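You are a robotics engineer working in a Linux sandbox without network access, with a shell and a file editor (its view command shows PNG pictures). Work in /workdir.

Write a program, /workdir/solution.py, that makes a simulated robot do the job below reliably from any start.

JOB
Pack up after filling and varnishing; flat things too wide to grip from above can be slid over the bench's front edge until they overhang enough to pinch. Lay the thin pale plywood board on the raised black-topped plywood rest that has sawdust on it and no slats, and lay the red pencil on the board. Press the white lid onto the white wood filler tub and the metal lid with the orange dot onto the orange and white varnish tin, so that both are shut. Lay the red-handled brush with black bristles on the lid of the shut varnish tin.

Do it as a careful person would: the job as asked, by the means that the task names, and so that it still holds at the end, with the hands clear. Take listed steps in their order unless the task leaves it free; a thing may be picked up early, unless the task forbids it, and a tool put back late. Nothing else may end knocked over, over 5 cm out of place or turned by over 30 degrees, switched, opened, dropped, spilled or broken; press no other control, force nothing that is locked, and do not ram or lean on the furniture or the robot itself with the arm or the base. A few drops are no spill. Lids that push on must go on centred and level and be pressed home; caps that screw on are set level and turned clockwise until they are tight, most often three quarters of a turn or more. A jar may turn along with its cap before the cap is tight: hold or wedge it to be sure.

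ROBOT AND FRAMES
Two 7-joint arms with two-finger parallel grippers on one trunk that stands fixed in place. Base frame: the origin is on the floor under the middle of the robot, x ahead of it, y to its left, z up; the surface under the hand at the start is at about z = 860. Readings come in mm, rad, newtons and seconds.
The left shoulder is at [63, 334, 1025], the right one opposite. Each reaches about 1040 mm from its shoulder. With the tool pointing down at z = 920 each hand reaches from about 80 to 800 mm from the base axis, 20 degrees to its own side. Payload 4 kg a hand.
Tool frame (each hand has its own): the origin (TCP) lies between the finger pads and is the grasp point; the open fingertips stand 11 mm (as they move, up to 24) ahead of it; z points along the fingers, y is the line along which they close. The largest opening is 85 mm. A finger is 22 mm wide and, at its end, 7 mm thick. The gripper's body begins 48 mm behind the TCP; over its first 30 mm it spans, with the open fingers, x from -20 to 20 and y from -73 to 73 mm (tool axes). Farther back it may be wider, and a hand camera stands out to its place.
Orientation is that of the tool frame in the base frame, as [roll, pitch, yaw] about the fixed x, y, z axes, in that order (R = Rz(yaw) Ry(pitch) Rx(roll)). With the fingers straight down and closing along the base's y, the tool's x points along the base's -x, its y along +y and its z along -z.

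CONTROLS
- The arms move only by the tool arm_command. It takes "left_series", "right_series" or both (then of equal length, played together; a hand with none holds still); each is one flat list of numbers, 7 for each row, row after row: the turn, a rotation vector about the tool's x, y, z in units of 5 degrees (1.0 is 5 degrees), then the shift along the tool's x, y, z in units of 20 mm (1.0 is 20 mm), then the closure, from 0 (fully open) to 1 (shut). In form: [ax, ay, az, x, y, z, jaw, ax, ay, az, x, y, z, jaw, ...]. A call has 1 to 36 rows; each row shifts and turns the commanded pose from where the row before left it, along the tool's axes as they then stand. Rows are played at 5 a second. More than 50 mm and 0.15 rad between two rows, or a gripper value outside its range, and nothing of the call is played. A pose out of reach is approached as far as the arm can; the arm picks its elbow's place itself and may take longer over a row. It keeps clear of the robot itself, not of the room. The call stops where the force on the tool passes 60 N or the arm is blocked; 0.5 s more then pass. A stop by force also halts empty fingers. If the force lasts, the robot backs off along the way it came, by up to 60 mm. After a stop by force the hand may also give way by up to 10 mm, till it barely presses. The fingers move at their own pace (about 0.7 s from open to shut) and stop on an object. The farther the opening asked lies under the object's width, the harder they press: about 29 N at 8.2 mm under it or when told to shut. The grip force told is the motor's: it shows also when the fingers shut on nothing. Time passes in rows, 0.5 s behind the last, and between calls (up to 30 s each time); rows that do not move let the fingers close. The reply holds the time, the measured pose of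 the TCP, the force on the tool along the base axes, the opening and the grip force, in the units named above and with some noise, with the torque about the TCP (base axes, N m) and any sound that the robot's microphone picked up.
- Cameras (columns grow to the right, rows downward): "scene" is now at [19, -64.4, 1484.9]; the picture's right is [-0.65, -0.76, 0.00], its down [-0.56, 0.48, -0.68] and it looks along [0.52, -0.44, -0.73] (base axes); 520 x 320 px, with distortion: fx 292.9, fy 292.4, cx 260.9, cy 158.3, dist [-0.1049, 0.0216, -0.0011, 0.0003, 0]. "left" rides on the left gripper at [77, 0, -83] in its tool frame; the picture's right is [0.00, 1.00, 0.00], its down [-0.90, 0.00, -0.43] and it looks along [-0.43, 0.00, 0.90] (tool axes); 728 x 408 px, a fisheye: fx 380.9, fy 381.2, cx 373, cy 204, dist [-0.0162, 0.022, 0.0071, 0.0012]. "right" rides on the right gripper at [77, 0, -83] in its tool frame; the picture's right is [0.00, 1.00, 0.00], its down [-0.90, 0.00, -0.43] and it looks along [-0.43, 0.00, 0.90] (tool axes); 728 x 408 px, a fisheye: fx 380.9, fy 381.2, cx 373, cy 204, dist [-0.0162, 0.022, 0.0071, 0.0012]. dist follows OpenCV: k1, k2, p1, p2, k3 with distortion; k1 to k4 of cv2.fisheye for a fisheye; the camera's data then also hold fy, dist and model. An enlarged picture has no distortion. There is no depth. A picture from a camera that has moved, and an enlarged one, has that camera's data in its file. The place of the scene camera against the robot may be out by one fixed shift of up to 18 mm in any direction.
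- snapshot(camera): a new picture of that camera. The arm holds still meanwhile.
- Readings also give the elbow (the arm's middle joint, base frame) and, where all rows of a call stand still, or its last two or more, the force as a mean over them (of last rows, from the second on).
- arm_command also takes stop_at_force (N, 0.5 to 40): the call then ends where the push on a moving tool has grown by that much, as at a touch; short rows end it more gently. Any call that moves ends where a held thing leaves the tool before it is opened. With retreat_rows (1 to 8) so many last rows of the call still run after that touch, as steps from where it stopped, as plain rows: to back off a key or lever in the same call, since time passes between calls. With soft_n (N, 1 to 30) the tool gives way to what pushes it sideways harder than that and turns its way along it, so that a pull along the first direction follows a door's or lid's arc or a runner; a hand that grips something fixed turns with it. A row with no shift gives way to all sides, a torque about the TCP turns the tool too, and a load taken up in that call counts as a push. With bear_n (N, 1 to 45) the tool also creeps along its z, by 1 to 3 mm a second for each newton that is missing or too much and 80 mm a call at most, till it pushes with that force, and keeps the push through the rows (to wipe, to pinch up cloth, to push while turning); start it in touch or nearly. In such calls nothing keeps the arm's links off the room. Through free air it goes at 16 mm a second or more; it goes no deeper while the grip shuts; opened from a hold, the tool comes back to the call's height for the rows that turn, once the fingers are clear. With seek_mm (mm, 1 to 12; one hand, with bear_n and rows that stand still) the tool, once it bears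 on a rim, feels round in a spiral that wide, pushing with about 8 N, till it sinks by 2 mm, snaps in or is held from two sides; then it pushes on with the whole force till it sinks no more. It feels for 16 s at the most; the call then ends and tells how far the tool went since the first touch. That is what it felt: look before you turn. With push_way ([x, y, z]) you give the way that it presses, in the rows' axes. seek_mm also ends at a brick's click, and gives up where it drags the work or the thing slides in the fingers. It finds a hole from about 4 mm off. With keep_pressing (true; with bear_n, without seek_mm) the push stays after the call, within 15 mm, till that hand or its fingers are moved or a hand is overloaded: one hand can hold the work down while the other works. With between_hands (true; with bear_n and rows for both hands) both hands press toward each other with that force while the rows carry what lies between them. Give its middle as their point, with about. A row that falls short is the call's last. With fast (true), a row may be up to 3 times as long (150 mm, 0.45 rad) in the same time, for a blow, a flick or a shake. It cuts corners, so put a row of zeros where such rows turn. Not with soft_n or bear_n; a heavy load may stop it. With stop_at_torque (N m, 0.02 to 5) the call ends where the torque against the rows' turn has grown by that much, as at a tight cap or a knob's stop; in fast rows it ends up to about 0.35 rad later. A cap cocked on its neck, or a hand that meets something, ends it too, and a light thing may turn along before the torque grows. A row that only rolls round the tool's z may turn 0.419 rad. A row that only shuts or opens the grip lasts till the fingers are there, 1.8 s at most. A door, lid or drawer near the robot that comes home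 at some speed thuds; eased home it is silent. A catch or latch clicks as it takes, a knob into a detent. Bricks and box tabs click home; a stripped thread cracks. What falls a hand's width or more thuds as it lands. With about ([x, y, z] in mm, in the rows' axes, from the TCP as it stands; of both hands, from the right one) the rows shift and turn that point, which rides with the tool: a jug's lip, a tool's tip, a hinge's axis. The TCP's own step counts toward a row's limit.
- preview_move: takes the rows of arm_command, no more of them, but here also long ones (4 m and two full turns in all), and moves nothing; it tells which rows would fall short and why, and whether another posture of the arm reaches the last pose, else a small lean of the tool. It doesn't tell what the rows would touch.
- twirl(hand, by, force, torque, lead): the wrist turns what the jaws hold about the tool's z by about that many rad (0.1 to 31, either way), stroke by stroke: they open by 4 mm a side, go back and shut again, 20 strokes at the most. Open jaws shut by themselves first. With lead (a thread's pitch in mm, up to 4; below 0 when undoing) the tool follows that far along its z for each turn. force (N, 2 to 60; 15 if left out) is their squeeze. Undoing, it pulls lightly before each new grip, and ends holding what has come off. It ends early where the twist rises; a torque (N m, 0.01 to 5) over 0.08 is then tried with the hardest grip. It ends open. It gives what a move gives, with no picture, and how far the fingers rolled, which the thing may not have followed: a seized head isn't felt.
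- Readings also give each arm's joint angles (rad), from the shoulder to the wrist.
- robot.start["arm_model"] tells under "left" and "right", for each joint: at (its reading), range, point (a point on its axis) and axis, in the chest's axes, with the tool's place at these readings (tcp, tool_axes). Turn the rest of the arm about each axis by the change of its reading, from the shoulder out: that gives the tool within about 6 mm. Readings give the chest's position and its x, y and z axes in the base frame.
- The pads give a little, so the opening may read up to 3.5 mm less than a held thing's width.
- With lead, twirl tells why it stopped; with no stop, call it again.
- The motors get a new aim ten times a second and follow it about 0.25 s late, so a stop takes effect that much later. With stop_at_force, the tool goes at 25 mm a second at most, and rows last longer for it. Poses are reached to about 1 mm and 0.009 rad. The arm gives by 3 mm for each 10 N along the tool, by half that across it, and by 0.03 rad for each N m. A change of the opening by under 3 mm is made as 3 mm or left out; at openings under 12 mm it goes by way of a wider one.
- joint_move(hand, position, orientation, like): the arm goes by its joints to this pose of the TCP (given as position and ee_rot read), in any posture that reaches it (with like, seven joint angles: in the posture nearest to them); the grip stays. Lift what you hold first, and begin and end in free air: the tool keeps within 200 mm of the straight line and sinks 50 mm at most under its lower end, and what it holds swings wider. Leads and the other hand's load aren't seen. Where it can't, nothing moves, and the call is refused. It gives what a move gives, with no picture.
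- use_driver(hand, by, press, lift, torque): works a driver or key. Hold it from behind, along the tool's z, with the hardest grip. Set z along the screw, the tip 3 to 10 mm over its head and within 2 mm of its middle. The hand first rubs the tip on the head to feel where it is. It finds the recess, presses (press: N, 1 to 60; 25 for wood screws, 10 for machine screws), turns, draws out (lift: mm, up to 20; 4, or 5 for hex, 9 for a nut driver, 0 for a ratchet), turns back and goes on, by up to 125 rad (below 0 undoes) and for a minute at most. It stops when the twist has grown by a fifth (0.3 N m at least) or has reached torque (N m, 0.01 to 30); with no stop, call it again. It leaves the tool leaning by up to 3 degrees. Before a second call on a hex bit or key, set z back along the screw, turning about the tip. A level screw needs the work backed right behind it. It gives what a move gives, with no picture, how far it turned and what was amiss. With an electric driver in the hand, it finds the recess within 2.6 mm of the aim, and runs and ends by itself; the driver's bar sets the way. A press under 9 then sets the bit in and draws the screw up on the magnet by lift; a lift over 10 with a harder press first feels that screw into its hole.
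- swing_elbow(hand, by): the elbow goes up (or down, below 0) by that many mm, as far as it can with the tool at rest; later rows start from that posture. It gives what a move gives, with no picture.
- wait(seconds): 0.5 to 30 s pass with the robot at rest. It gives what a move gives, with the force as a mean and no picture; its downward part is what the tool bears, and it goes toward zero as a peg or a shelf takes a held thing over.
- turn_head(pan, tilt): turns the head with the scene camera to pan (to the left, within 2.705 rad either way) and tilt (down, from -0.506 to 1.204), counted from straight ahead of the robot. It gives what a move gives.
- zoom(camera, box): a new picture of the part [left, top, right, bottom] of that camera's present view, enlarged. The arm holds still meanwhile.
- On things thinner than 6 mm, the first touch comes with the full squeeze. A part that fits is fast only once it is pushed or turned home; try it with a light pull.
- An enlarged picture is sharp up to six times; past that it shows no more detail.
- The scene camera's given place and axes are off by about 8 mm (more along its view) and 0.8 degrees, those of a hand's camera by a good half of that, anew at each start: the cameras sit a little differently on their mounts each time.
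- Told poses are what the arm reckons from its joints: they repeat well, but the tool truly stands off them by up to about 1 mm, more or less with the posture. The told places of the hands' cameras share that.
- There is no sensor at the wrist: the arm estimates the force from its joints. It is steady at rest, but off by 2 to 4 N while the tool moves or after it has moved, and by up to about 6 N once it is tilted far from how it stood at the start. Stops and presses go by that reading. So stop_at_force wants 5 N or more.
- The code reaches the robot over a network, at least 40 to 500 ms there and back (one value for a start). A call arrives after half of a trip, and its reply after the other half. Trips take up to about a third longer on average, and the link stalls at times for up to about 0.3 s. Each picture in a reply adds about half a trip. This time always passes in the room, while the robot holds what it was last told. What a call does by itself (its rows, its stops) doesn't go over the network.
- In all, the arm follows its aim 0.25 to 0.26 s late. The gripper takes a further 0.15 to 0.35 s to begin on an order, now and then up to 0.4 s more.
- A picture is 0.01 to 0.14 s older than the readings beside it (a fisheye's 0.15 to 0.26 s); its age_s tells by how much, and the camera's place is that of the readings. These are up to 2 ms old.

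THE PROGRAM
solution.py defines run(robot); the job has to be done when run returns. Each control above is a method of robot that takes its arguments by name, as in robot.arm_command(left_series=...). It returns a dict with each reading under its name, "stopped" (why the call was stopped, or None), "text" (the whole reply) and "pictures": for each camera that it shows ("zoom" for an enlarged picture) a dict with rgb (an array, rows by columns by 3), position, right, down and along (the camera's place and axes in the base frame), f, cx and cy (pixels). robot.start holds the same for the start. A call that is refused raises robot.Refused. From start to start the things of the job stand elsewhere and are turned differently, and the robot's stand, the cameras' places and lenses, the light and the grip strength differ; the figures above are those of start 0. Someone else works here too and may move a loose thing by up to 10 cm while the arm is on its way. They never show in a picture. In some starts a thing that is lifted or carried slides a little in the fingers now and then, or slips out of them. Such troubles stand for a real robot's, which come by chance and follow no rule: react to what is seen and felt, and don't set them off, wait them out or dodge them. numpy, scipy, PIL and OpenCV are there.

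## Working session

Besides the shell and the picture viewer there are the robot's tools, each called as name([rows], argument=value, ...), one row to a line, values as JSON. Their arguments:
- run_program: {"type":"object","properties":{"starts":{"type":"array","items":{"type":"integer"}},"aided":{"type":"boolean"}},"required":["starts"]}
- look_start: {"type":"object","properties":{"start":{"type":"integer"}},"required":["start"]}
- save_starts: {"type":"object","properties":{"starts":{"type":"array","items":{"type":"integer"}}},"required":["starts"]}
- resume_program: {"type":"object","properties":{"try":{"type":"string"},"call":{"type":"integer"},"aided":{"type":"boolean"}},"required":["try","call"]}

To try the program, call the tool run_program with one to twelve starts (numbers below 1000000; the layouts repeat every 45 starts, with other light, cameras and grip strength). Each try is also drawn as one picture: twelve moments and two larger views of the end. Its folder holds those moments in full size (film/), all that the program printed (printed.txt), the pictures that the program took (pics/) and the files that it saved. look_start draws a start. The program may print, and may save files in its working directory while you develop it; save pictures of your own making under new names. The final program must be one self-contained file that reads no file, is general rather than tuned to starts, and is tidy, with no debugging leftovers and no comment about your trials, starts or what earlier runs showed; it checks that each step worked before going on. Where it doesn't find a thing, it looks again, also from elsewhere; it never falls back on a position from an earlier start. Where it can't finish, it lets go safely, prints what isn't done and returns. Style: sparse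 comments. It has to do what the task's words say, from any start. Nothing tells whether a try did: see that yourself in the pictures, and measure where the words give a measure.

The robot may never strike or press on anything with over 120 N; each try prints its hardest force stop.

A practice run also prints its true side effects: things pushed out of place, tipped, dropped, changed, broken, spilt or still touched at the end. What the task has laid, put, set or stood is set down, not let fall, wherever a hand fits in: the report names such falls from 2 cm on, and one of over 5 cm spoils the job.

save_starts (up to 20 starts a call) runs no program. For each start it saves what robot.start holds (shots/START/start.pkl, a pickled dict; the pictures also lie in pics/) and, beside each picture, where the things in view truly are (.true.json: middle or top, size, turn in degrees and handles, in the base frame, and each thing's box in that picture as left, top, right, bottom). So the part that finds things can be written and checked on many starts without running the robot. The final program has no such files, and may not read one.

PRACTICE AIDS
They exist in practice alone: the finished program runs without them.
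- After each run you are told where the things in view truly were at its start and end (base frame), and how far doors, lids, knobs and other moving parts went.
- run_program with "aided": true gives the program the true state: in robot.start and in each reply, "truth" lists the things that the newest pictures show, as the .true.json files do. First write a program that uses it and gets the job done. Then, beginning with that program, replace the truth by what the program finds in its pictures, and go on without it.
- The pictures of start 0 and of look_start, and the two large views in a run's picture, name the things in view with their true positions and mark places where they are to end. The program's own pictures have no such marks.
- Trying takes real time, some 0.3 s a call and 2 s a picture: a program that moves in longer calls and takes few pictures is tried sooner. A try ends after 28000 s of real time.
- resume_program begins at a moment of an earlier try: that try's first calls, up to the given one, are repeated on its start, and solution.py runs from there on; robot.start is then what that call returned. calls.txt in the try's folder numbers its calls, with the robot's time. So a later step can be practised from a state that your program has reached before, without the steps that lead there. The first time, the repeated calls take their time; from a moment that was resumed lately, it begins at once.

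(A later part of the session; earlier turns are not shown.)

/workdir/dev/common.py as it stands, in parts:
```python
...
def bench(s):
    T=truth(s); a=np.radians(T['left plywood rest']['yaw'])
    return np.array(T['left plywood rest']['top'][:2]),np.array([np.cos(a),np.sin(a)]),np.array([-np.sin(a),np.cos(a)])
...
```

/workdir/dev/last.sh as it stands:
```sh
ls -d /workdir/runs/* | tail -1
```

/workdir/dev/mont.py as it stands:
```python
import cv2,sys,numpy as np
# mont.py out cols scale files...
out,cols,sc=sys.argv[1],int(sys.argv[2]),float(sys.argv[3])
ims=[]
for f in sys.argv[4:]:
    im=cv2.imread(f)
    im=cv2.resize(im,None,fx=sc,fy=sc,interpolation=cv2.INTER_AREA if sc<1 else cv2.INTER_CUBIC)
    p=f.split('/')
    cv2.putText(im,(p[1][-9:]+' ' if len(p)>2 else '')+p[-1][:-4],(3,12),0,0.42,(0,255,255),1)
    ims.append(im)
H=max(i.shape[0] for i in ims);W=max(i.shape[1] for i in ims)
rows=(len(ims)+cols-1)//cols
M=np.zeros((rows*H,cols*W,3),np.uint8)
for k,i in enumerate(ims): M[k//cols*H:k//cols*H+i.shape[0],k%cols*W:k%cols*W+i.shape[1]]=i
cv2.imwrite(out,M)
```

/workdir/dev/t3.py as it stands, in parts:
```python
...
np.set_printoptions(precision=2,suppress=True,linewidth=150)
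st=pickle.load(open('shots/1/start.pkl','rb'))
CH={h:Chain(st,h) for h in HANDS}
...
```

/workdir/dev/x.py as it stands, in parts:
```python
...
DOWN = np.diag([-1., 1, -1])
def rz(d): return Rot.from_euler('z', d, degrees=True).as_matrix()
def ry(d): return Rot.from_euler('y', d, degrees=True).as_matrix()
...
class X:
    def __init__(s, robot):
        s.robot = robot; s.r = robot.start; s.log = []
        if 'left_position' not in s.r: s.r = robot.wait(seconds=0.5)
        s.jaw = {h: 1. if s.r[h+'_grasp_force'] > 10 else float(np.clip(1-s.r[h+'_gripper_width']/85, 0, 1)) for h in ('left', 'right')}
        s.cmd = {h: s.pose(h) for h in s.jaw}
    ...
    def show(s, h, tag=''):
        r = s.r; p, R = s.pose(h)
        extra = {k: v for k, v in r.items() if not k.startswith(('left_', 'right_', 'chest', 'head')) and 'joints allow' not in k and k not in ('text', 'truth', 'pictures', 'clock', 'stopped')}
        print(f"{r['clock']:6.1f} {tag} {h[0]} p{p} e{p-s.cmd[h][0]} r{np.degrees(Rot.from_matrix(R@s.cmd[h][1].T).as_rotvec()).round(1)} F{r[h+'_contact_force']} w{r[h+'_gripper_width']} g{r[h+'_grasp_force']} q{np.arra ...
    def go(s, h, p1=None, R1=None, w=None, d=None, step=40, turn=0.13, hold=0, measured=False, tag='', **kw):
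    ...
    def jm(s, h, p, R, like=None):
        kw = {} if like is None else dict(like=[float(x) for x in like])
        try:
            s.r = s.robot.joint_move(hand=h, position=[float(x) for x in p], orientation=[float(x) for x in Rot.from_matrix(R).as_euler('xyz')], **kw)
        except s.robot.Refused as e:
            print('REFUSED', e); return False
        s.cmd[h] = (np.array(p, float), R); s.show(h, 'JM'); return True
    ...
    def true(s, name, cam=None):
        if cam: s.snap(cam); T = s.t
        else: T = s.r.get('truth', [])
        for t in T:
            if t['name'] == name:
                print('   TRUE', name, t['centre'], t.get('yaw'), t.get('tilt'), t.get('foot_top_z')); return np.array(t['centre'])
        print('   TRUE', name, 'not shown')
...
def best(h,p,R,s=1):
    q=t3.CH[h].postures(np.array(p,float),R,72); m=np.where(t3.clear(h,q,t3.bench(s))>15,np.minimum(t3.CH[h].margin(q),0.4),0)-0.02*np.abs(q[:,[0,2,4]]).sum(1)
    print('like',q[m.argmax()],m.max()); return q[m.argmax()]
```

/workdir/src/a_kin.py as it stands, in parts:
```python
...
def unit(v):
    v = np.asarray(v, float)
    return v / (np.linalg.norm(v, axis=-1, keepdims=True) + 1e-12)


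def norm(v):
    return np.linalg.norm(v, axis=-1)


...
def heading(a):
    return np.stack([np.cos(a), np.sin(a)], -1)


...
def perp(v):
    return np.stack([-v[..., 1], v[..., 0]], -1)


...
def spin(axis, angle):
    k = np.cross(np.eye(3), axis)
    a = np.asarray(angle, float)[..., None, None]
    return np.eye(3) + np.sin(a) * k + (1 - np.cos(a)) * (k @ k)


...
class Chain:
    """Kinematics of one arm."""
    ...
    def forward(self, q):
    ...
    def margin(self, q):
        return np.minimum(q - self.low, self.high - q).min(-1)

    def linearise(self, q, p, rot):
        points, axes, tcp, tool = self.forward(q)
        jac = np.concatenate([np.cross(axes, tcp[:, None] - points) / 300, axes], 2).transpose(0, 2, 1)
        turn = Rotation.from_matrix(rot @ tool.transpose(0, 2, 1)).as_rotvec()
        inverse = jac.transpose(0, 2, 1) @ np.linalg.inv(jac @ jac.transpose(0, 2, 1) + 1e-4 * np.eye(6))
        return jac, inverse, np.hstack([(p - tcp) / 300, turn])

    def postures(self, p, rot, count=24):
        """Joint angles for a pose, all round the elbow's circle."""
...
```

```bash
cd /workdir; R=$(sh dev/last.sh); cat $R/out.txt | sed 's/ r\[[^]]*\]//;s/ q\[[^]]*\]//;s/  */ /g' | cut -c1-190; ls $R/pics/*.png | wc -l
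```

```text
 56.1 r p[ 639.4 -183.8 1011.2] e[ 0.1 -0.2 0.1] F[2.1, -1.1, 0.1] w45.2 g0.1 
 59.5 r p[ 660.1 -184.8 1003.6] e[0.35 0.17 0.6 ] F[1.9, 1.2, 0.4] w39.9 g0.0 
 TRUE filler tub lid [753.0, -169.0, 975.0] -51.0 11 [959.0, 991.0]
 61.2 r p[ 674.1 -182.5 967.4] e[-0.42 -0.14 -0.6 ] F[1.5, 0.9, -0.2] w39.9 g0.0 
 TRUE filler tub lid [753.0, -169.0, 975.0] -51.0 11 [959.0, 991.0]
 64.5 r p[ 695. -179.2 967.8] e[-0.2 -0.48 -0.2 ] F[2.0, 0.1, 0.0] w39.9 g0.0 
 TRUE filler tub lid [754.0, -168.0, 976.0] -50.0 11 [960.0, 991.0]
 65.9 r p[ 701. -178.4 968. ] e[-0.11 -0.72 0. ] F[2.4, 0.6, 0.1] w39.9 g0.1 
 TRUE filler tub lid [761.0, -168.0, 976.0] -50.0 9 [962.0, 990.0]
 67.2 r p[ 706. -177.3 967.5] e[-0.03 -0.49 -0.5 ] F[2.0, 0.5, 0.7] w39.9 g0.1 
 TRUE filler tub lid [766.0, -167.0, 976.0] -50.0 8 [963.0, 989.0]
 68.3 r p[ 708.7 -177.1 967.5] e[-0.29 -0.81 -0.5 ] F[1.7, -0.2, 0.6] w39.9 g0.0 
 TRUE filler tub lid [768.0, -166.0, 976.0] -50.0 7 [964.0, 989.0]
 69.3 r p[ 710.9 -176.9 967.4] e[-0.06 -0.96 -0.6 ] F[1.9, 0.0, 0.3] w39.9 g0.1 
 TRUE filler tub lid [771.0, -165.0, 976.0] -50.0 5 [965.0, 986.0]
 70.2 r p[ 712.1 -176.4 967.4] e[-0.33 -0.72 -0.6 ] F[2.1, -0.1, -0.1] w39.9 g0.0 
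 TRUE filler tub lid [772.0, -165.0, 976.0] -50.0 4 [966.0, 985.0]
 71.2 r p[ 713.7 -175.9 967.4] e[-0.21 -0.48 -0.6 ] F[2.3, -0.1, -0.5] w39.9 g0.1 
 TRUE filler tub lid [773.0, -165.0, 973.0] -50.0 0 [969.0, 978.0]
 TRUE wood filler tub [773.0, -165.0, 917.0] 113.0 0 [860.0, 973.0]
 72.5 r p[ 701.9 -177.6 968.1] e[-0.19 -0.1 0.1 ] F[2.8, -0.1, -0.6] w39.9 g0.1 
 73.7 r p[ 701.6 -177.9 1012.3] e[-0.49 -0.4 -0.7 ] F[1.2, -0.1, 0.3] w39.9 g0.2 
 TRUE filler tub lid [773.0, -165.0, 973.0] -50.0 0 [969.0, 978.0]
 76.3 r p[ 748.4 -170.5 999.3] e[-0.29 -1.21 9.94] F[-2.1, -3.0, 9.4] w40.3 g1.0 
 TRUE filler tub lid [782.0, -163.0, 973.0] -50.0 2 [966.0, 979.0]
 78.7 bear6 r p[ 748.8 -170.3 1000.4] e[ 0.11 -1.01 11.04] F[-0.9, -2.1, 6.3] w40.3 g0.4 
 TRUE filler tub lid [782.0, -163.0, 973.0] -50.0 0 [968.0, 978.0]
, tilt: [0.094, 0.838]
 80.6 bear15 r p[ 749.1 -169.8 999.1] e[ 0.3 0.5 -1.3] F[-2.3, -2.0, 15.1] w40.3 g1.4 
 TRUE filler tub lid [783.0, -162.0, 973.0] -50.0 2 [966.0, 979.0]
, tilt: [0.094, 0.838]
 82.5 bear25 r p[ 749.4 -169.5 998.6] e[ 0.3 0.3 -0.5] F[-6.4, -3.0, 24.7] w41.0 g3.9 {'heard': 'snap'}
 TRUE filler tub lid [784.0, -162.0, 972.0] -50.0 0 [967.0, 977.0]
, tilt: [0.094, 0.838]
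heard: snap
 85.0 bear40 r p[ 751.3 -168.6 999.2] e[1.9 0.9 0.6] F[-1.1, -0.7, 1.8] w39.9 g0.0 stopped in row 6 (right hand): the arm was blocked; the commanded pose is now the measured one {'stops so f
 TRUE filler tub lid [786.0, -161.0, 972.0] -50.0 0 [967.0, 977.0]
, tilt: [0.094, 0.838]
stops so far: 1
stopped in row 6 (right hand): the arm was blocked; the commanded pose is now the measured one
 86.2 r p[ 722.2 -169.2 1035.7] e[ 0.9 -0.6 -3.5] F[1.3, -1.0, -0.9] w39.9 g0.1 stopped in row 2 (right hand): the held thing left the tool; the commanded pose is now the measured one {'stop
 TRUE filler tub lid [786.0, -161.0, 972.0] -50.0 0 [967.0, 977.0]
 TRUE wood filler tub [786.0, -161.0, 917.0] 113.0 0 [860.0, 973.0]
 89.1 r p[ 450.1 -199.8 1080.4] e[0.1 0.2 0.4] F[1.0, 0.0, -0.5] w39.9 g0.1 {'stops so far': 1}
 TRUE lid [396.0, -269.0, 862.0] -90.0 0 [860.0, 863.0]
like [ 1.29 1.26 -0.24 2.17 1.03 1.63 1.22] 0.3120414405991521
 100.0 JM r p[ 320.9 -215. 992.2] e[-0.39 0.04 0.2 ] F[2.7, -0.1, -2.2] w39.9 g0.1 {'stops so far': 1}
 101.6 r p[ 320.9 -214.9 861.4] e[-0.39 0.14 -0.6 ] F[1.7, -0.1, -1.7] w39.9 g0.0 {'stops so far': 1}
 102.9 r p[ 343.7 -234.4 861.5] e[-0.57 -0.08 -0.5 ] F[2.3, 0.8, -1.7] w39.9 g0.1 {'stops so far': 1}
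 TRUE lid [396.0, -269.0, 862.0] -90.0 0 [860.0, 863.0]
 105.8 r p[ 344. -234.5 861.5] e[-0.27 -0.18 -0.5 ] F[2.4, 0.8, -1.6] w3.4 g37.6 {'stops so far': 1}
 TRUE lid [396.0, -269.0, 862.0] -90.0 0 [860.0, 864.0]
 107.5 r p[ 344.1 -234.3 892.3] e[-0.17 0.02 0.3 ] F[2.6, 0.0, -2.2] w3.4 g37.0 {'stops so far': 1}
 TRUE lid [396.0, -269.0, 892.0] -90.0 0 [891.0, 894.0]
 110.4 r p[ 494.4 -233.8 1011. ] e[ 0.13 0.52 -1. ] F[-0.6, 0.1, -2.0] w3.4 g37.2 {'stops so far': 1}
 TRUE lid [546.0, -268.0, 1011.0] -90.0 0 [1009.0, 1013.0]
 112.8 r p[ 637.8 -278. 1003. ] e[-0.06 0.98 -1. ] F[2.6, -1.0, -1.7] w3.4 g37.8 {'stops so far': 1}
 TRUE lid [699.0, -288.0, 1003.0] -65.0 0 [1001.0, 1005.0]
 116.0 r p[ 637.5 -278.7 979.5] e[-0.36 0.28 -0.5 ] F[2.9, -1.3, -1.1] w3.4 g37.3 {'stops so far': 1}
 TRUE lid [699.0, -288.0, 980.0] -65.0 0 [978.0, 981.0]
 118.4 r p[ 637.5 -278.7 979.4] e[-0.36 0.28 -0.6 ] F[2.9, -1.3, -1.0] w16.0 g0.1 {'stops so far': 1}
 TRUE lid [699.0, -288.0, 979.0] -65.0 0 [977.0, 980.0]
 120.7 r p[ 637.5 -278.7 979.5] e[-0.36 0.28 -0.5 ] F[3.0, -1.3, -0.9] w30.0 g0.1 {'stops so far': 1}
 TRUE lid [699.0, -288.0, 979.0] -65.0 0 [977.0, 980.0]
 123.0 r p[ 608.8 -271.4 980. ] e[-0.08 -0.18 0. ] F[3.0, -1.2, -1.0] w30.0 g0.0 {'stops so far': 1}
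 TRUE lid [699.0, -288.0, 979.0] -65.0 0 [977.0, 980.0]
 TRUE wood varnish tin [720.0, -290.0, 918.0] -90.0 0 [860.0, 977.0]
20
```

```bash
cd /workdir; tail -2 runs/010_start1/calls.txt; cat > dev/e6.py <<'E'
def run(robot):
    x = X(robot)
    h='right'; name='lid'
    tin=np.array([720,-290,977.]); a=rz(5)[:,0]
    x.go(h,d=[-60,0,120])
    R=rz(185)@ry(90)@DOWN
    x.jm(h,tin-a*130+[0,0,110],R,best(h,tin-a*80,R))
    x.go(h,tin-a*130+[0,0,30],R,w=50); x.true(name,h)
    x.go(h,tin-a*110+[0,0,-2],step=15); x.true(name,h)
    for d in (62,52,48,46,44,42):
        x.go(h,tin-a*(d+21.5)+[0,0,-2],step=2); x.true(name)
    x.true('wood varnish tin',h)
    x.go(h,d=-a*12); x.go(h,d=[0,0,45]); x.true(name,h)
    R=rz(185)@ry(55)@DOWN
    x.go(h,tin+[0,0,10]-R@[-11,0,24],R,w=20); x.true(name,h)
    x.go(h,d=[0,0,-16],step=1,stop_at_force=6)
    for f in range(8):
        x.go(h,d=[0,0,-1.2],hold=2); x.true(name)
        if 'heard' in x.r or x.r[h+'_contact_force'][2]>38: break
    x.go(h,d=[0,0,40]); x.true(name,h); x.true('wood varnish tin')
    name='glue brush'
    x.go(h,d=[-100,0,100])
    R=rz(-13)@DOWN; a=rz(-13)[:,0]; c=np.array([720,-407,885.5])
    R=rz(-13)@ry(-30)@DOWN
    p=c-a*5+[0,0,-24]-R@[11,0,24]
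    x.jm(h,p+[-100,60,220],R,best(h,p,R))
    x.go(h,p+[-20,5,150],w=45); x.true(name,h)
    x.go(h,p,step=10,stop_at_force=8); x.true(name,h)
    x.go(h,w=0,hold=3); x.true(name,h)
    x.go(h,d=[0,0,135],step=15); c=x.true(name,h); x.true('wood varnish tin')
    x.go(h,d=[*(tin-c)[:2],0]); x.true(name,h)
    x.go(h,d=[0,0,-25],step=1,stop_at_force=5); x.true(name)
    x.go(h,w=50,hold=3); x.true(name)
    x.go(h,d=[0,0,60]); x.true(name,h)
    x.go(h,[450,-300,1150])
    h='left'; name='plywood shim'
    R=rz(90)@DOWN
    x.jm(h,[600,50,1100],rz(0)@DOWN,best(h,[600,50,900],DOWN)); x.true(name,h)
    x.go(h,[604,55,869+24+3],w=30,step=20,stop_at_force=8)
    x.go(h, hold=5, bear_n=8, tag='bear')
    x.go(h, d=[-80, -20, 0], step=6, bear_n=8, tag='drag'); x.true(name,h)
    x.go(h, d=[-75, 0, 0], step=6, bear_n=8, tag='drag'); x.true(name,h)
    x.go(h, d=[0,0,170]); x.true(name,h)
E
cat dev/x.py dev/e6.py > solution.py
```

```text
89 123.3 s snapshot
90 123.7 s snapshot
```

resume_program(try="010_start1", call=90, aided=true)

```text
start 1: the program ran to its end; ended at 226 s after 56 calls; force stops 0; side effects: none; picture: runs/011_start1/film.png
truly, at the start (base frame, mm): plywood shim middle [604.0, 62.0, 864.0], turned -90.0 degrees; left plywood rest top [510.0, 330.0, 970.0], turned -90.0 degrees; wood filler tub middle [773.0, -165.0, 917.0], turned 113.0 degrees; wood varnish tin middle [720.0, -290.0, 918.0], turned -90.0 degrees; glue brush middle [720.0, -407.0, 867.0], turned -13.0 degrees; lid middle [460.0, -270.0, 862.0], turned -90.0 degrees; pencil middle [624.0, -118.0, 864.0], turned 80.0 degrees; spare clamp pad middle [625.0, 187.0, 974.0], turned -65.0 degrees; filler tub lid middle [460.0, -100.0, 865.0], turned -90.0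 degrees; sanded pine slat middle [463.0, -652.0, 1000.0], turned -90.0 degrees; sanded pine slat middle [434.0, -652.0, 980.0], turned -90.0 degrees; rough cut pine slat middle [493.0, -658.0, 1020.0], turned -90.0 degrees; sanded pine slat middle [475.0, -656.0, 980.0], turned -90.0 degrees; rough cut pine slat middle [534.0, -654.0, 1020.0], turned -90.0 degrees; sanded pine slat middle [505.0, -661.0, 1000.0], turned -90.0 degrees; sanded pine slat middle [517.0, -652.0, 980.0], turned -90.0 degrees
truly, at the end (base frame, mm): plywood shim middle [451.0, 42.0, 864.0], turned -91.0 degrees; left plywood rest top [510.0, 330.0, 970.0], turned -90.0 degrees; wood filler tub middle [786.0, -161.0, 917.0], turned 113.0 degrees; wood varnish tin middle [720.0, -290.0, 918.0], turned -90.0 degrees; glue brush middle [720.0, -407.0, 867.0], turned -13.0 degrees; lid middle [701.0, -282.0, 979.0], turned -65.0 degrees; pencil middle [624.0, -118.0, 864.0], turned 80.0 degrees; spare clamp pad middle [625.0, 187.0, 974.0], turned -65.0 degrees; white pail middle [730.0, 228.0, 903.0], turned -90.0 degrees; sanded pine slat middle [463.0, -652.0, 1000.0], turned -90.0 degrees; rough cut pine slat middle [493.0, -658.0, 1020.0], turned -90.0 degrees; rough cut pine slat middle [534.0, -654.0, 1020.0], turned -90.0 degrees; sanded pine slat middle [434.0, -652.0, 980.0], turned -90.0 degrees; sanded pine slat middle [505.0, -661.0, 1000.0], turned -90.0 degrees; sanded pine slat middle [475.0, -656.0, 980.0], turned -90.0 degrees; sanded pine slat middle [517.0, -652.0, 980.0], turned -90.0 degrees
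truly, parts that move: bar clamp jaw slides from -10 (shut) to 230 (open) mm: -0.6 at the start, -0.6 to -0.6 on the way, -0.6 at the end
```

```bash
cd /workdir; R=$(sh dev/last.sh); cat $R/out.txt | sed "s/ r\[[^]]*\]//;s/ q\[[^]]*\]//;s/  */ /g;s/{'stops so far': 1}//" | cut -c1-150; ls $R/pics/*.png | wc -l;  python3 dev/mont.py pics/m1.png 3 0.7 $(ls $R/pics/*.png | sed -n '2,10p;12,13p;17p')
```

```text
 125.3 r p[ 548.5 -271.1 1099.9] e[-0.5 0.2 0.2] F[2.2, 0.2, -0.3] w30.0 g0.0 
like [ 0.02 0.9 0. 2.43 0.07 -1.75 0.01] 0.10374335211486788
REFUSED it found no way there; nothing moved
 128.2 r p[ 557.3 -274.7 1086.3] e[-33.19 26.63 79.3 ] F[2.7, 0.3, -1.8] w50.2 g0.0 {'right hand out of reach, approached as far as the arm can': 'row
 TRUE lid [699.0, -288.0, 979.0] -65.0 0 [977.0, 980.0]
 130.0 r p[ 584.1 -248.8 1078.9] e[-26.32 50.79 103.9 ] F[3.3, -0.1, -1.6] w50.2 g0.1 
 TRUE lid [699.0, -288.0, 979.0] -65.0 0 [977.0, 980.0]
 133.9 r p[ 609.7 -255.5 1080.7] e[-27.12 41.78 105.7 ] F[2.4, -0.6, -1.6] w50.2 g0.0 
 TRUE lid [699.0, -288.0, 979.0] -65.0 0 [977.0, 980.0]
 136.4 r p[ 619.4 -255.6 1080.5] e[-27.38 40.81 105.5 ] F[1.8, -1.7, -0.4] w50.2 g0.2 
 TRUE lid [699.0, -288.0, 979.0] -65.0 0 [977.0, 980.0]
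 138.5 r p[ 623.2 -258.1 1080.5] e[-27.56 37.96 105.5 ] F[2.1, -1.7, -0.3] w50.2 g0.0 
 TRUE lid [699.0, -288.0, 979.0] -65.0 0 [977.0, 980.0]
 139.6 r p[ 625.2 -258.8 1080.4] e[-27.56 37.08 105.4 ] F[1.7, -1.5, -0.3] w50.2 g0.0 
 TRUE lid [699.0, -288.0, 979.0] -65.0 0 [977.0, 980.0]
 140.8 r p[ 627. -258.3 1080.8] e[-27.75 37.41 105.8 ] F[1.7, -1.5, -0.8] w50.2 g0.1 
 TRUE lid [699.0, -288.0, 979.0] -65.0 0 [977.0, 980.0]
 141.7 r p[ 629. -259.3 1080.8] e[-27.74 36.23 105.8 ] F[2.2, -1.3, -1.1] w50.2 g0.0 
 TRUE lid [699.0, -288.0, 979.0] -65.0 0 [977.0, 980.0]
 TRUE wood varnish tin [720.0, -290.0, 918.0] -90.0 0 [860.0, 977.0]
 143.0 r p[ 617.1 -256.7 1081.5] e[-27.69 39.88 106.5 ] F[1.4, -0.4, -0.4] w50.2 g0.0 
 144.2 r p[ 606.8 -298.8 1091.4] e[-37.99 -2.22 71.4 ] F[0.6, -0.6, -1.1] w50.2 g0.0 
 TRUE lid [699.0, -288.0, 979.0] -65.0 0 [977.0, 980.0]
 147.8 r p[ 670.6 -302.1 1090.8] e[-36.1 -10.94 81.02] F[0.9, -0.1, 0.5] w20.1 g0.0 
 TRUE lid [699.0, -288.0, 979.0] -65.0 0 [977.0, 980.0]
 152.2 r p[ 675.1 -287.7 1086.8] e[-31.6 3.46 93.02] F[0.7, -0.7, -0.4] w20.1 g0.1 
 153.6 r p[ 675. -286.7 1087. ] e[-31.7 4.46 94.42] F[0.8, -0.4, -0.6] w20.1 g0.0 
 TRUE lid [699.0, -288.0, 979.0] -65.0 0 [977.0, 980.0]
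 154.9 r p[ 675.1 -285.7 1085.8] e[-31.6 5.46 94.42] F[1.1, -0.9, -0.5] w20.1 g0.0 
 TRUE lid [699.0, -288.0, 979.0] -65.0 0 [977.0, 980.0]
 156.3 r p[ 675.2 -284.3 1086. ] e[-31.5 6.86 95.82] F[1.1, -1.1, -0.3] w20.1 g0.1 
 TRUE lid [699.0, -288.0, 979.0] -65.0 0 [977.0, 980.0]
 157.6 r p[ 676.2 -283. 1086.1] e[-30.5 8.16 97.12] F[0.7, -1.0, -0.4] w20.1 g0.1 
 TRUE lid [699.0, -288.0, 979.0] -65.0 0 [977.0, 980.0]
 159.0 r p[ 676. -282. 1085.1] e[-30.7 9.16 97.32] F[0.4, -0.7, -0.3] w20.1 g0.0 
 TRUE lid [699.0, -288.0, 979.0] -65.0 0 [977.0, 980.0]
 160.3 r p[ 675.8 -281.1 1085.1] e[-30.9 10.06 98.52] F[0.7, -0.7, -0.2] w20.1 g0.1 
 TRUE lid [699.0, -288.0, 979.0] -65.0 0 [977.0, 980.0]
 161.6 r p[ 676.1 -279.7 1085. ] e[-30.6 11.46 99.62] F[0.8, -0.5, -0.4] w20.1 g0.0 
 TRUE lid [699.0, -288.0, 979.0] -65.0 0 [977.0, 980.0]
 163.0 r p[ 676.7 -278.1 1084.5] e[-30. 13.06 100.32] F[0.6, -0.4, 0.3] w20.1 g0.0 
 TRUE lid [699.0, -288.0, 979.0] -65.0 0 [977.0, 980.0]
 164.1 r p[ 668.4 -316.9 1094.2] e[-38.3 -25.74 70.02] F[1.8, -0.8, -1.4] w20.1 g0.1 
 TRUE lid [699.0, -288.0, 979.0] -65.0 0 [977.0, 980.0]
 TRUE wood varnish tin [720.0, -290.0, 918.0] -90.0 0 [860.0, 977.0]
 166.2 r p[ 548.6 -387.2 1122.9] e[-58.1 -96.04 -1.28] F[2.0, -0.9, -1.4] w20.1 g0.2 
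like [ 0. 0.67 0.13 1.59 -0.03 0.37 3.02] -0.0033345969668490435
 175.3 JM r p[ 612.8 -345.1 1108. ] e[0.08 0.22 0.22] F[0.9, 0.1, -0.9] w20.1 g0.0 
 176.6 r p[ 693.4 -400.3 1037.2] e[ 0.68 0.02 -0.58] F[-0.7, 0.4, -1.1] w44.8 g0.1 
 TRUE glue brush [720.0, -407.0, 867.0] -13.0 0 [860.0, 873.0]
 182.6 r p[ 707.5 -403.5 926.5] e[-5.22 1.82 38.72] F[-1.2, -1.6, -0.8] w44.8 g0.1 stopped in row 13 (right hand): the force on the tool changed by as
 TRUE glue brush [720.0, -407.0, 867.0] -13.0 0 [860.0, 873.0]
 185.1 r p[ 707.6 -403.5 926.6] e[0.1 0. 0.1] F[-0.4, -1.1, -1.3] w0.0 g30.6 
 TRUE glue brush [720.0, -407.0, 867.0] -13.0 0 [860.0, 873.0]
 188.0 r p[ 707.3 -403.6 1061.8] e[-0.2 -0.1 0.3] F[-0.4, -1.7, -0.1] w0.0 g30.4 
 TRUE glue brush [720.0, -407.0, 867.0] -13.0 0 [860.0, 873.0]
 TRUE wood varnish tin [720.0, -290.0, 918.0] -90.0 0 [860.0, 977.0]
 189.7 r p[ 707.6 -287.2 1061. ] e[ 0.1 -0.7 -0.5] F[-0.1, -1.5, 0.0] w0.0 g30.4 
 TRUE glue brush [720.0, -407.0, 867.0] -13.0 0 [860.0, 873.0]
 195.8 r p[ 708. -286.6 1035.7] e[ 0.5 -0.1 -0.8] F[0.2, -1.5, -0.8] w0.0 g30.3 
 TRUE glue brush [720.0, -407.0, 867.0] -13.0 0 [860.0, 873.0]
 198.0 r p[ 708. -286.5 1035.8] e[ 0.5 0. -0.7] F[0.2, -1.5, -0.9] w49.8 g0.0 
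 TRUE glue brush [720.0, -407.0, 867.0] -13.0 0 [860.0, 873.0]
 199.1 r p[ 708.4 -287.2 1095.2] e[ 0.9 -0.7 -1.3] F[2.5, -0.8, -1.7] w49.8 g0.0 
 TRUE glue brush [720.0, -407.0, 867.0] -13.0 0 [860.0, 873.0]
 201.7 r p[ 450. -299.8 1148.4] e[ 0. 0.2 -1.6] F[1.9, -1.1, -0.7] w49.8 g0.1 
like [ 0.43 0.83 -0.11 1.06 0.09 1.25 2.61] 0.38747898305024475
 204.8 JM l p[ 599.2 50. 1099.9] e[-0.8 0. -0.1] F[-0.7, 0.7, 0.7] w85.1 g0.1 
 TRUE plywood shim [604.0, 62.0, 864.0] -90.0 0 [860.0, 869.0]
 214.1 l p[604.4 55.9 896.4] e[0.4 0.9 0.4] F[0.8, 0.3, 0.6] w30.0 g0.0 
 216.0 bear l p[604.7 55.8 892.3] e[ 0.7 0.8 -3.7] F[-1.6, 1.7, 9.2] w30.4 g0.3 
 219.6 drag l p[528.1 35.9 892.2] e[ 3.4 0.1 -0.1] F[4.2, 1.5, 8.9] w30.4 g0.4 
 TRUE plywood shim [528.0, 42.0, 864.0] -91.0 0 [860.0, 869.0]
 223.3 drag l p[452.7 35.2 892.1] e[-0.4 -0.7 -0.1] F[4.5, -0.4, 8.9] w30.4 g0.9 
 TRUE plywood shim [453.0, 41.0, 864.0] -91.0 0 [860.0, 869.0]
 225.4 l p[ 450.6 35.6 1056.9] e[-2.1 0.4 -5.2] F[0.9, -1.2, -0.6] w30.0 g0.1 
 TRUE plywood shim [451.0, 42.0, 864.0] -91.0 0 [860.0, 869.0]
17
```

```bash
cd /workdir; cat > dev/fitdrift.py <<'E'
import sys,glob; sys.path.insert(0,'dev'); sys.path.insert(0,'src')
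from common import *; from a_kin import *
np.set_printoptions(precision=2,suppress=True,linewidth=170)
st=pickle.load(open('shots/1/start.pkl','rb'))
ch=Chain(st,'right')
D=[]
for f in sorted(glob.glob('runs/0*/log.pkl')):
    if '011' in f: continue
    for h,q0,p1,R1,n,hold,q1,stopped in pickle.load(open(f,'rb')):
        if h=='right' and not stopped and np.abs(np.subtract(q0,q1)).max()>0.1: D.append((q0,q1,n))
Q0=np.array([d[0] for d in D]);Q1=np.array([d[1] for d in D]); NR=np.array([d[2] for d in D])
_,_,p0,R0=ch.forward(Q0);_,_,p1,R1=ch.forward(Q1)
rv=Rotation.from_matrix(R1@R0.transpose(0,2,1)).as_rotvec()
mid=(ch.low+ch.high)/2; half=(ch.high-ch.low)/2
def sim(k,pw,mode,cap=99,rest=mid):
    q=Q0.copy();M=25
    for i in range(1,M+1):
        p=p0+(p1-p0)*i/M; R=Rotation.from_rotvec(rv*i/M).as_matrix()@R0
        J,Ji,e=ch.linearise(q,p,R); dq=(Ji@e[...,None])[...,0]
        x=(rest-q)/half; g=np.sign(x)*np.abs(x)**pw
        g=g-(Ji@J@g[...,None])[...,0]
        amt=[norm(dq),norm(e),NR/M*0.1][mode]
        g=g*k; g*=np.minimum(1,cap/(norm(g)+1e-9))[:,None]
        q=q+dq+g*amt[:,None]
    return q
res=[]
for mode in range(3):
  for pw in (1,2,3,5):
    for cap in (0.25,0.5,1,99):
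      for k in (0,0.25,0.5,1,2,4,8,30):
        e=norm(sim(k,pw,mode,cap)-Q1); res.append((e.mean(),np.median(e),e.max(),mode,pw,cap,k))
res.sort(); print(len(D)); print(np.array(res[:6])); print([r for r in res if r[-1]==0][0])
q=sim(0,1,0); b=res[0]; qb=sim(b[6],b[4],b[3],b[5])
for i in np.argsort(-norm(qb-Q1))[:10]: print(Q0[i],Q1[i]-Q0[i],norm(Q1[i]-q[i]).round(2),Q1[i]-qb[i])
E
python3 dev/fitdrift.py
```

```text
48
[[ 0.07  0.03  0.7   2.    5.    0.25  0.25]
 [ 0.07  0.03  0.7   2.    5.    0.5   0.25]
 [ 0.07  0.03  0.7   2.    5.    1.    0.25]
 [ 0.07  0.03  0.7   2.    5.   99.    0.25]
 [ 0.07  0.04  0.51  2.    5.    0.25  0.5 ]
 [ 0.07  0.04  0.51  2.    5.    0.5   0.5 ]]
(np.float64(0.07419114420747204), np.float64(0.021328261552048262), np.float64(0.9672350201768498), 0, 1, 0.25, 0)
[ 1.08  0.56  2.06  1.33 -0.56  2.03 -0.79] [ 0.36 -0.11 -0.55 -0.22  0.07 -0.08 -0.91] 0.97 [ 0.05 -0.24 -0.45  0.    0.31 -0.21 -0.29]
[ 1.44  0.45  1.51  1.11 -0.49  1.95 -1.7 ] [-1.01  0.49 -0.9  -0.96 -0.07  0.11 -0.19] 0.68 [-0.05 -0.   -0.44 -0.06  0.38 -0.01 -0.06]
[ 0.23  0.79 -0.07  2.18  3.03  1.41  0.07] [ 0.16 -0.24  0.28 -0.5  -0.58 -1.46  0.51] 0.51 [ 0.03  0.    0.04  0.   -0.33 -0.01  0.32]
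[ 1.28  0.35  1.13  1.09 -0.33  1.87 -1.85] [-0.85  0.59 -0.49 -0.93 -0.24  0.19 -0.04] 0.35 [-0.04  0.   -0.25 -0.05  0.21 -0.   -0.04]
[ 1.9  -0.36  1.23  1.48  0.35  1.78  2.53] [ 0.06 -0.06  0.24 -0.39  0.12  0.27  0.35] 0.15 [-0.03  0.06  0.1   0.   -0.07 -0.04  0.08]
[ 0.45  0.44  0.24  1.76  2.4  -0.03  0.62] [ 0.58 -0.14  0.73 -0.26  0.48 -1.43 -0.67] 0.05 [-0.04 -0.02 -0.07 -0.    0.03  0.01 -0.03]
[1.15 0.8  0.23 2.18 1.43 1.43 1.77] [-0.45  0.03  0.12  0.15  1.01 -0.03 -0.38] 0.08 [-0.04 -0.01 -0.06 -0.   -0.    0.03  0.03]
[1.55 0.87 0.09 1.89 1.05 1.71 1.95] [-0.94 -0.02  0.36  0.32  1.97 -0.31 -0.69] 0.05 [-0.03 -0.01 -0.04 -0.   -0.    0.    0.03]
[ 0.97  0.23  0.53  1.1  -0.12  1.83 -2.06] [-0.55  0.7  -0.06 -0.92 -0.3   0.21  0.16] 0.05 [-0.01  0.01 -0.02 -0.04  0.01  0.02 -0.01]
[ 0.94  0.23  0.48  1.1  -0.11  1.83 -2.07] [-0.53  0.7  -0.04 -0.93 -0.28  0.21  0.17] 0.05 [-0.01  0.01 -0.02 -0.04  0.01  0.02 -0.01]
```

```bash
cd /workdir; cat > src/b_world.py <<'E'


class Trouble(Exception):
    """A step did not go as it should."""


class Slipped(Trouble):
    """The held thing left the fingers."""


# Half length and half width of the straight part, rounding radius and height, in mm.
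SHAPES = {
    'board': (135., 70., 0., 9.),
    'pencil': (82., 0., 4., 8.),
    'brush': (70., 0., 18., 13.),
    'tub': (0., 0., 40., 113.),
    'tin': (0., 0., 53., 117.),
    'white lid': (0., 0., 44., 9.5),
    'metal lid': (0., 0., 52.5, 3.5),
}
REST_Z = BENCH_Z + 110


class Thing:
    """An upright thing of the job, standing on a surface at the height base."""

    def __init__(self, kind, xy, yaw=0., base=BENCH_Z):
        self.kind, self.xy, self.yaw, self.base = kind, np.array(xy[:2], float), float(yaw), float(base)
        self.long, self.wide, self.radius, self.height = SHAPES[kind]
        self.top = self.base + self.height
        self.middle = at(self.xy, self.base + self.height / 2)
        self.axis = heading(self.yaw)

    def moved(self, xy=None, yaw=None, base=None):
        return Thing(self.kind, self.xy if xy is None else xy, self.yaw if yaw is None else yaw,
                     self.base if base is None else base)

    def flat_distance(self, xy):
        d = xy - self.xy
        a, b = np.abs(d @ self.axis) - self.long, np.abs(d @ perp(self.axis)) - self.wide
        return np.hypot(np.maximum(a, 0), np.maximum(b, 0)) + np.minimum(np.maximum(a, b), 0) - self.radius

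    def outline(self):
        if self.long == 0:
            return self.xy + self.radius * heading(np.arange(24) * np.pi / 12)
        a, b = self.long + self.radius, self.wide + self.radius
        local = [(a * t, b * s) for t in np.linspace(-1, 1, 13) for s in (-1, 1)]
        local += [(a * s, b * t) for t in np.linspace(-1, 1, 7)[1:-1] for s in (-1, 1)]
        return self.xy + np.array(local) @ np.array([self.axis, perp(self.axis)])


class Block:
    """A convex upright prism."""

    def __init__(self, corners, top, base=0.):
        self.corners = cv2.convexHull(np.float32(corners))[:, 0].astype(float)
        self.top, self.base = top, base
        self.normals = -perp(unit(np.roll(self.corners, -1, 0) - self.corners))
        self.offsets = (self.normals * self.corners).sum(1)

    def flat_distance(self, xy):
        return (xy @ self.normals.T - self.offsets).max(-1)


def distance(points, solids):
    nearest = np.full(points.shape[:-1], 500.)
    for solid in solids:
        flat = solid.flat_distance(points[..., :2])
        upright = np.maximum(points[..., 2] - solid.top, solid.base - points[..., 2])
        outside = np.hypot(np.maximum(flat, 0), np.maximum(upright, 0))
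        nearest = np.minimum(nearest, outside + np.minimum(np.maximum(flat, upright), 0))
    return nearest


class Edge:
    """The bench's front edge; u runs along it to the right and v into the bench."""

    def __init__(self, yaw, offset):
        self.yaw, self.offset = yaw, offset
        self.inward = heading(yaw)
        self.right = -perp(self.inward)

    def u(self, xy):
        return xy[..., :2] @ self.right

    def v(self, xy):
        return xy[..., :2] @ self.inward - self.offset

    def xy(self, u, v):
        return np.multiply.outer(u, self.right) + np.multiply.outer(np.add(v, self.offset), self.inward)

    def block(self, u0, u1, v0, v1, top):
        return Block(self.xy([u0, u1, u1, u0], [v0, v0, v1, v1]), top)


def tip_length(opening):
    return np.interp(opening, [0, 20, 40, 60, 85], [24.3, 24.5, 22.9, 19.2, 11.3])


def hand_balls(opening):
    """The gripper and its cameras as balls (x, y, z, radius) in the tool frame."""
    tip, half, share = tip_length(opening), opening / 2, opening / 85
    knuckle, root = np.array([26 + half, tip - 51]), np.array([55 + 7 * share, -63 - 24 * share])
    quarter = [(7.5, half + 3.5, tip - 3.5, 3.8), (4.5, half + 7, tip - 16, 7.5), (4.5, half + 7, tip - 31, 7.5),
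               (11, half + 8, tip - 46, 8.5), (6, *knuckle, 9), (6, *(knuckle + root) / 2, 9), (6, *root, 9),
               (11, 12 + half / 2, -56, 9), (16, 16, -118, 15)]
    balls = [(x * a, y * b, z, r) for x, y, z, r in quarter for a in (1, -1) for b in (1, -1)]
    for s in (1, -1):
        balls += [(0, 20 * s, -88, 19), (-47, 9 * s, -93, 14), (-47, 9 * s, -108, 14), (66, 30 * s, -153, 18)]
    return np.array(balls + [(80, 0, -98, 21), (66, 0, -153, 18), (0, 0, -150, 38), (0, 0, -195, 38)])


def between(a, b, step, turn):
    """Poses from just after a up to b."""
    swing = Rotation.from_matrix(a[1].T @ b[1]).as_rotvec()
    count = max(1, int(np.ceil(max(norm(b[0] - a[0]) / step, norm(swing) / turn))))
    shares = np.arange(1, count + 1) / count
    turns = a[1] @ spin(unit(swing), norm(swing) * shares)
    return [(a[0] + (b[0] - a[0]) * s, rot) for s, rot in zip(shares, turns)]


def dense(poses, step=25., turn=0.12):
    return poses[:1] + [pose for a, b in zip(poses, poses[1:]) for pose in between(a, b, step, turn)]


def shifted(pose, by):
    return pose[0] + by, pose[1]


def sweep_gap(poses, balls, solids):
    """The least clearance of balls that ride with the tool along these poses."""
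    p, rot = (np.array(x) for x in zip(*dense(poses, 10., 0.06)))
    points = p[:, None] + balls[:, :3] @ rot.transpose(0, 2, 1)
    return (distance(points, solids) - balls[:, 3]).min()


def load_balls(thing, pose):
    points = (at(np.vstack([thing.outline(), thing.xy]), thing.middle[2]) - pose[0]) @ pose[1]
    return np.hstack([points, np.full((len(points), 1), thing.height / 2)])


def carried(pose, thing, goal):
    """Where the tool is once the thing it holds at this pose has been brought to the goal."""
    turn = spin(EZ, goal.yaw - thing.yaw)
    return goal.middle + turn @ (pose[0] - thing.middle), turn @ pose[1]
E
cat > src/c_rig.py <<'E'


class Option:
    """One way to do a step: a hand, the poses that it passes and a cost."""

    def __init__(self, cost, hand, poses, **details):
        self.cost, self.hand, self.poses, self.posture = cost, hand, poses, None
        self.__dict__.update(details)


def tightness(gap, least, easy):
    """A cost that is 0 from easy up, 1 at least and endless below it."""
    return np.where(gap < least, np.inf, np.clip((easy - gap) / (easy - least), 0, 1) ** 2)


class Rig:
    """Moves the arms, with a model of them to choose postures and clear ways."""

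    MAST, HEAD, PLATE_Z = np.array([-50., 0.]), np.array([-20., 0., 1520.]), 740.

    def __init__(self, robot):
        self.robot, self.reading = robot, robot.start
        self.chain = {hand: Chain(robot.start, hand) for hand in HANDS}
        self.aim = {hand: self.pose(hand) for hand in HANDS}
        self.opening = dict.fromkeys(HANDS, 85.)
        self.parking = {hand: self.joints(hand) for hand in HANDS}
        self.random = np.random.default_rng(0)
        self.heard = ''

    def pose(self, hand):
        return (np.array(self.reading[hand + '_position'], float),
                Rotation.from_euler('xyz', self.reading[hand + '_ee_rot']).as_matrix())

    def joints(self, hand):
        return np.array(self.reading[hand + '_joint angles'], float)

    def width(self, hand):
        return self.reading[hand + '_gripper_width']

    def force(self, hand):
        return np.array(self.reading[hand + '_contact_force'], float)

    def note(self, reply):
        self.reading = reply
        self.heard += str(reply.get('heard', ''))

    def rows(self, hand, poses, step, turn):
        path = dense([self.aim[hand]] + poses, step, turn)
        closure = 1 - self.opening[hand] / 85
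        return [[*np.degrees(Rotation.from_matrix(a[1].T @ b[1]).as_rotvec()) / 5, *(b[0] - a[0]) @ a[1] / 20, closure]
                for a, b in zip(path, path[1:])]

    def play(self, hand, poses, step=35., turn=0.11, still=0, **options):
        """Sends the rows for these poses and tells why they were stopped, if they were."""
        rows = self.rows(hand, poses, step, turn) + [[0.] * 6 + [1 - self.opening[hand] / 85]] * still
        for first in range(0, len(rows), 36):
            series = [float(x) for row in rows[first:first + 36] for x in row]
            self.note(self.robot.arm_command(**{hand + '_series': series}, **options))
            stopped = self.reading['stopped'] or ('out of reach' if 'out of reach' in self.reading['text'] else None)
            if stopped:
                self.aim[hand] = self.pose(hand)
                return stopped
        if 'bear_n' in options:
            self.aim[hand] = shifted(self.pose(hand), -0.3 * options['bear_n'] * EZ)
        elif poses:
            self.aim[hand] = poses[-1]
        return None

    def move(self, hand, poses, step=35., turn=0.11, exact=False, **options):
        """A move through free air."""
        stopped = self.play(hand, poses, step, turn, **options)
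        if stopped and 'left the tool' in stopped:
            if self.opening[hand] == 0:
                raise Slipped('it slipped out of the fingers')
            stopped = self.play(hand, poses[-1:], step, turn, **options)
        if stopped:
            raise Trouble(stopped)
        (p, rot), (aim, aim_rot) = self.pose(hand), self.aim[hand]
        miss, swing = p - aim, Rotation.from_matrix(aim_rot.T @ rot).as_rotvec()
        self.aim[hand] = (aim + miss * (1 if norm(miss) > 1.6 else 0.4),
                          aim_rot @ spin(unit(swing), norm(swing) * (1 if norm(swing) > 0.015 else 0.4)))
        if norm(miss) > 12:
            raise Trouble('the hand did not arrive')
        if exact and norm(miss) > 1.6:
            self.move(hand, poses[-1:])

    def touch(self, hand, by, force=5.):
        """Creeps until the tool meets something and tells whether it did."""
        stopped = self.play(hand, [shifted(self.aim[hand], by)], max(1., norm(by) / 35), stop_at_force=force)
        if stopped and 'left the tool' in stopped and self.opening[hand] == 0:
            raise Slipped('it slipped out of the fingers')
        return bool(stopped) and 'force' in stopped

    def grip(self, hand, opening):
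        if opening != self.opening[hand]:
            self.opening[hand] = opening
            self.play(hand, [], still=3)
        return self.width(hand)

    def reaches(self, hand, poses):
        series = [float(x) for row in self.rows(hand, poses, 400., 0.3)[:36] for x in row]
        return not series or 'every row is in reach' in self.robot.preview_move(**{hand + '_series': series})['text']

    def arm_balls(self, hand, q):
        points, _, tcp, tool = self.chain[hand].forward(q)
        spans = ((points[:, 1], points[:, 3], np.linspace(0.25, 1, 6), 52), (points[:, 3], points[:, 5], np.linspace(0.2, 1, 5), 47),
                 (points[:, 5], tcp, np.array([0.2, 0.4]), 41))
        centres = np.concatenate([a[:, None] + (b - a)[:, None] * t[:, None] for a, b, t, _ in spans], 1)
        return centres, np.concatenate([np.full(len(t), r) for _, _, t, r in spans]), tcp, tool

    def clearance(self, hand, q, solids, other_q, opening=None):
        """For each posture, the gap between the arm (with the hand, given its opening) and all else."""
        other = HANDS[hand == 'left']
        points, radii, tcp, tool = self.arm_balls(hand, q)
        upper_arm = points[:, :6]
        if opening is not None:
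            balls = hand_balls(opening)
            points = np.concatenate([points, tcp[:, None] + balls[:, :3] @ tool.transpose(0, 2, 1)], 1)
            radii = np.concatenate([radii, balls[:, 3]])
        gap = np.minimum.reduce([distance(points, solids), norm(points[..., :2] - self.MAST) - 28,
                                 norm(points - self.HEAD) - 115, points[..., 2] - self.PLATE_Z])
        for name in HANDS:
            shoulder = self.chain[name].shoulder
            post = np.hypot(norm(points[..., :2] - shoulder[:2]), np.maximum(points[..., 2] - shoulder[2], 0)) - 58
            first = 6 if name == hand else 0
            gap[:, first:] = np.minimum(gap, post)[:, first:]
        gap[:, 11:] = np.minimum(gap[:, 11:], norm(points[:, 11:, None] - upper_arm[:, None, ::2]).min(2) - 58)
        others, sizes, other_tcp, other_tool = self.arm_balls(other, other_q)
        others = np.vstack([others[0], other_tcp - 70 * other_tool[:, :, 2]])
        apart = np.sqrt(np.maximum((points ** 2).sum(2)[..., None] - 2 * points @ others.T + (others ** 2).sum(1), 0))
        return (np.minimum(gap, (apart - np.append(sizes, 105)).min(2)) - radii).min(1)

    def rate(self, hand, poses, solids, q=None):
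        """Starting postures for these poses, and what each costs in joint range and clearance on the way."""
        chain, other_q = self.chain[hand], self.parking[HANDS[hand == 'left']]
        if any(not 235 < norm(p - chain.hand * rot[:, 2] - chain.shoulder) < chain.upper + chain.fore - 4 for p, rot in poses):
            return np.empty((0, 7)), np.empty(0)
        first = chain.postures(*poses[0]) if q is None else np.atleast_2d(q)
        q, cost = first, np.zeros(len(first))
        for p, rot in dense(poses):
            if len(q) == 0:
                break
            before = q
            for _ in range(2):
                _, inverse, error = chain.linearise(q, p, rot)
                q = q + (inverse @ error[..., None])[..., 0]
            here = (tightness(chain.margin(q), 0.04, 0.3) + tightness(self.clearance(hand, q, solids, other_q), 12, 40)
                    + tightness(-np.abs(q - before).max(1), -0.7, -0.3))
            cost = np.maximum(cost, here)
            first, q, cost = (x[np.isfinite(cost)] for x in (first, q, cost))
        return first, cost

    def choose(self, options, solids, tries=60):
        """The options that the arm can follow, best first, each with its starting posture."""
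        good = []
        for option in sorted((o for o in options if np.isfinite(o.cost)), key=lambda o: o.cost):
            if len(good) > 2 and (tries <= 0 or option.cost + 0.1 > good[0].cost):
                break
            q, cost = self.rate(option.hand, option.poses, solids)
            if len(q):
                tries -= 1
                cost = cost + 0.07 * np.abs(q - self.joints(option.hand)).max(1)
                option.posture, option.cost = q[cost.argmin()], option.cost + cost.min()
                good = sorted(good + [option], key=lambda o: o.cost)
        return good

    def route(self, hand, goal, solids):
        """Postures that lead to the goal with straight, clear moves of the joints."""
        chain, start = self.chain[hand], self.joints(hand)
        other_q, opening = self.joints(HANDS[hand == 'left']), self.width(hand)
        ends = self.clearance(hand, np.array([start, goal]), solids, other_q, opening)

        def free(a, b):
            q = np.linspace(a, b, int(np.abs(b - a).max() / 0.05) + 2)
            wanted = np.minimum(ends[0] - 4 + 40 * np.abs(q - start).max(1), ends[1] - 4 + 40 * np.abs(q - goal).max(1))
            return (self.clearance(hand, q, solids, other_q, opening) >= np.minimum(wanted, 35)).all()

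        if free(start, goal):
            return [goal]
        trees = ([(start, [])], [(goal, [goal])])
        for spread in np.repeat([0.2, 0.35, 0.5, 0.7, 1.], 2):
            vias = start + (goal - start) * self.random.random((60, 1)) + self.random.normal(0, spread, (60, 7))
            vias = np.clip(vias, chain.low + 0.15, chain.high - 0.15)
            vias = vias[self.clearance(hand, vias, solids, other_q, opening) > 45]
            for via in vias[np.argsort(norm(vias - start) + norm(vias - goal))]:
                links = []
                for tree in trees:
                    nearest = sorted(tree[1:], key=lambda node: norm(node[0] - via))[:2]
                    links.append(next((way for q, way in tree[:1] + nearest if free(q, via)), None))
                if links[0] is not None and links[1] is not None:
                    return links[0] + [via] + links[1]
                if links[0] is not None:
                    trees[0].append((via, links[0] + [via]))
                if links[1] is not None:
                    trees[1].append((via, [via] + links[1]))
        raise Trouble(f'no clear way for the {hand} arm')

    def travel(self, hand, goal, solids):
        """Takes the empty hand to a posture, in hops short enough to keep to the checked way."""
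        for via in self.route(hand, goal, solids):
            start = self.joints(hand)
            count = int(np.ceil((np.abs(via - start) / [0.8, 0.6, 0.8, 0.8, 1., 1., 3.]).max()))
            for q in np.linspace(start, via, count + 1)[1:]:
                _, _, tcp, tool = self.chain[hand].forward(q)
                with warnings.catch_warnings():
                    warnings.simplefilter('ignore')
                    angles = Rotation.from_matrix(tool[0]).as_euler('xyz')
                try:
                    self.note(self.robot.joint_move(hand=hand, position=tcp[0].tolist(), orientation=angles.tolist(), like=q.tolist()))
                except self.robot.Refused as refusal:
                    raise Trouble(str(refusal))
                self.aim[hand] = self.pose(hand)
                if self.reading['stopped']:
                    raise Trouble(self.reading['stopped'])

    def park(self, hand, solids):
        if np.abs(self.joints(hand) - self.parking[hand])[:6].max() > 0.15:
            self.travel(hand, np.append(self.parking[hand][:6], np.clip(self.joints(hand)[6], -2.6, 2.6)), solids)

    def begin(self, options, solids, opening):
        """Brings a hand to the first pose of the best option that the arm confirms it can follow."""
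        for option in self.choose(options, solids)[:4]:
            self.park(HANDS[option.hand == 'left'], solids)
            try:
                self.travel(option.hand, option.posture, solids)
            except Trouble:
                if self.reading['stopped']:
                    raise
                continue
            if self.reaches(option.hand, option.poses):
                self.grip(option.hand, opening)
                return option
        raise Trouble('no arm reaches there')
E
```

```text
(no output)
```

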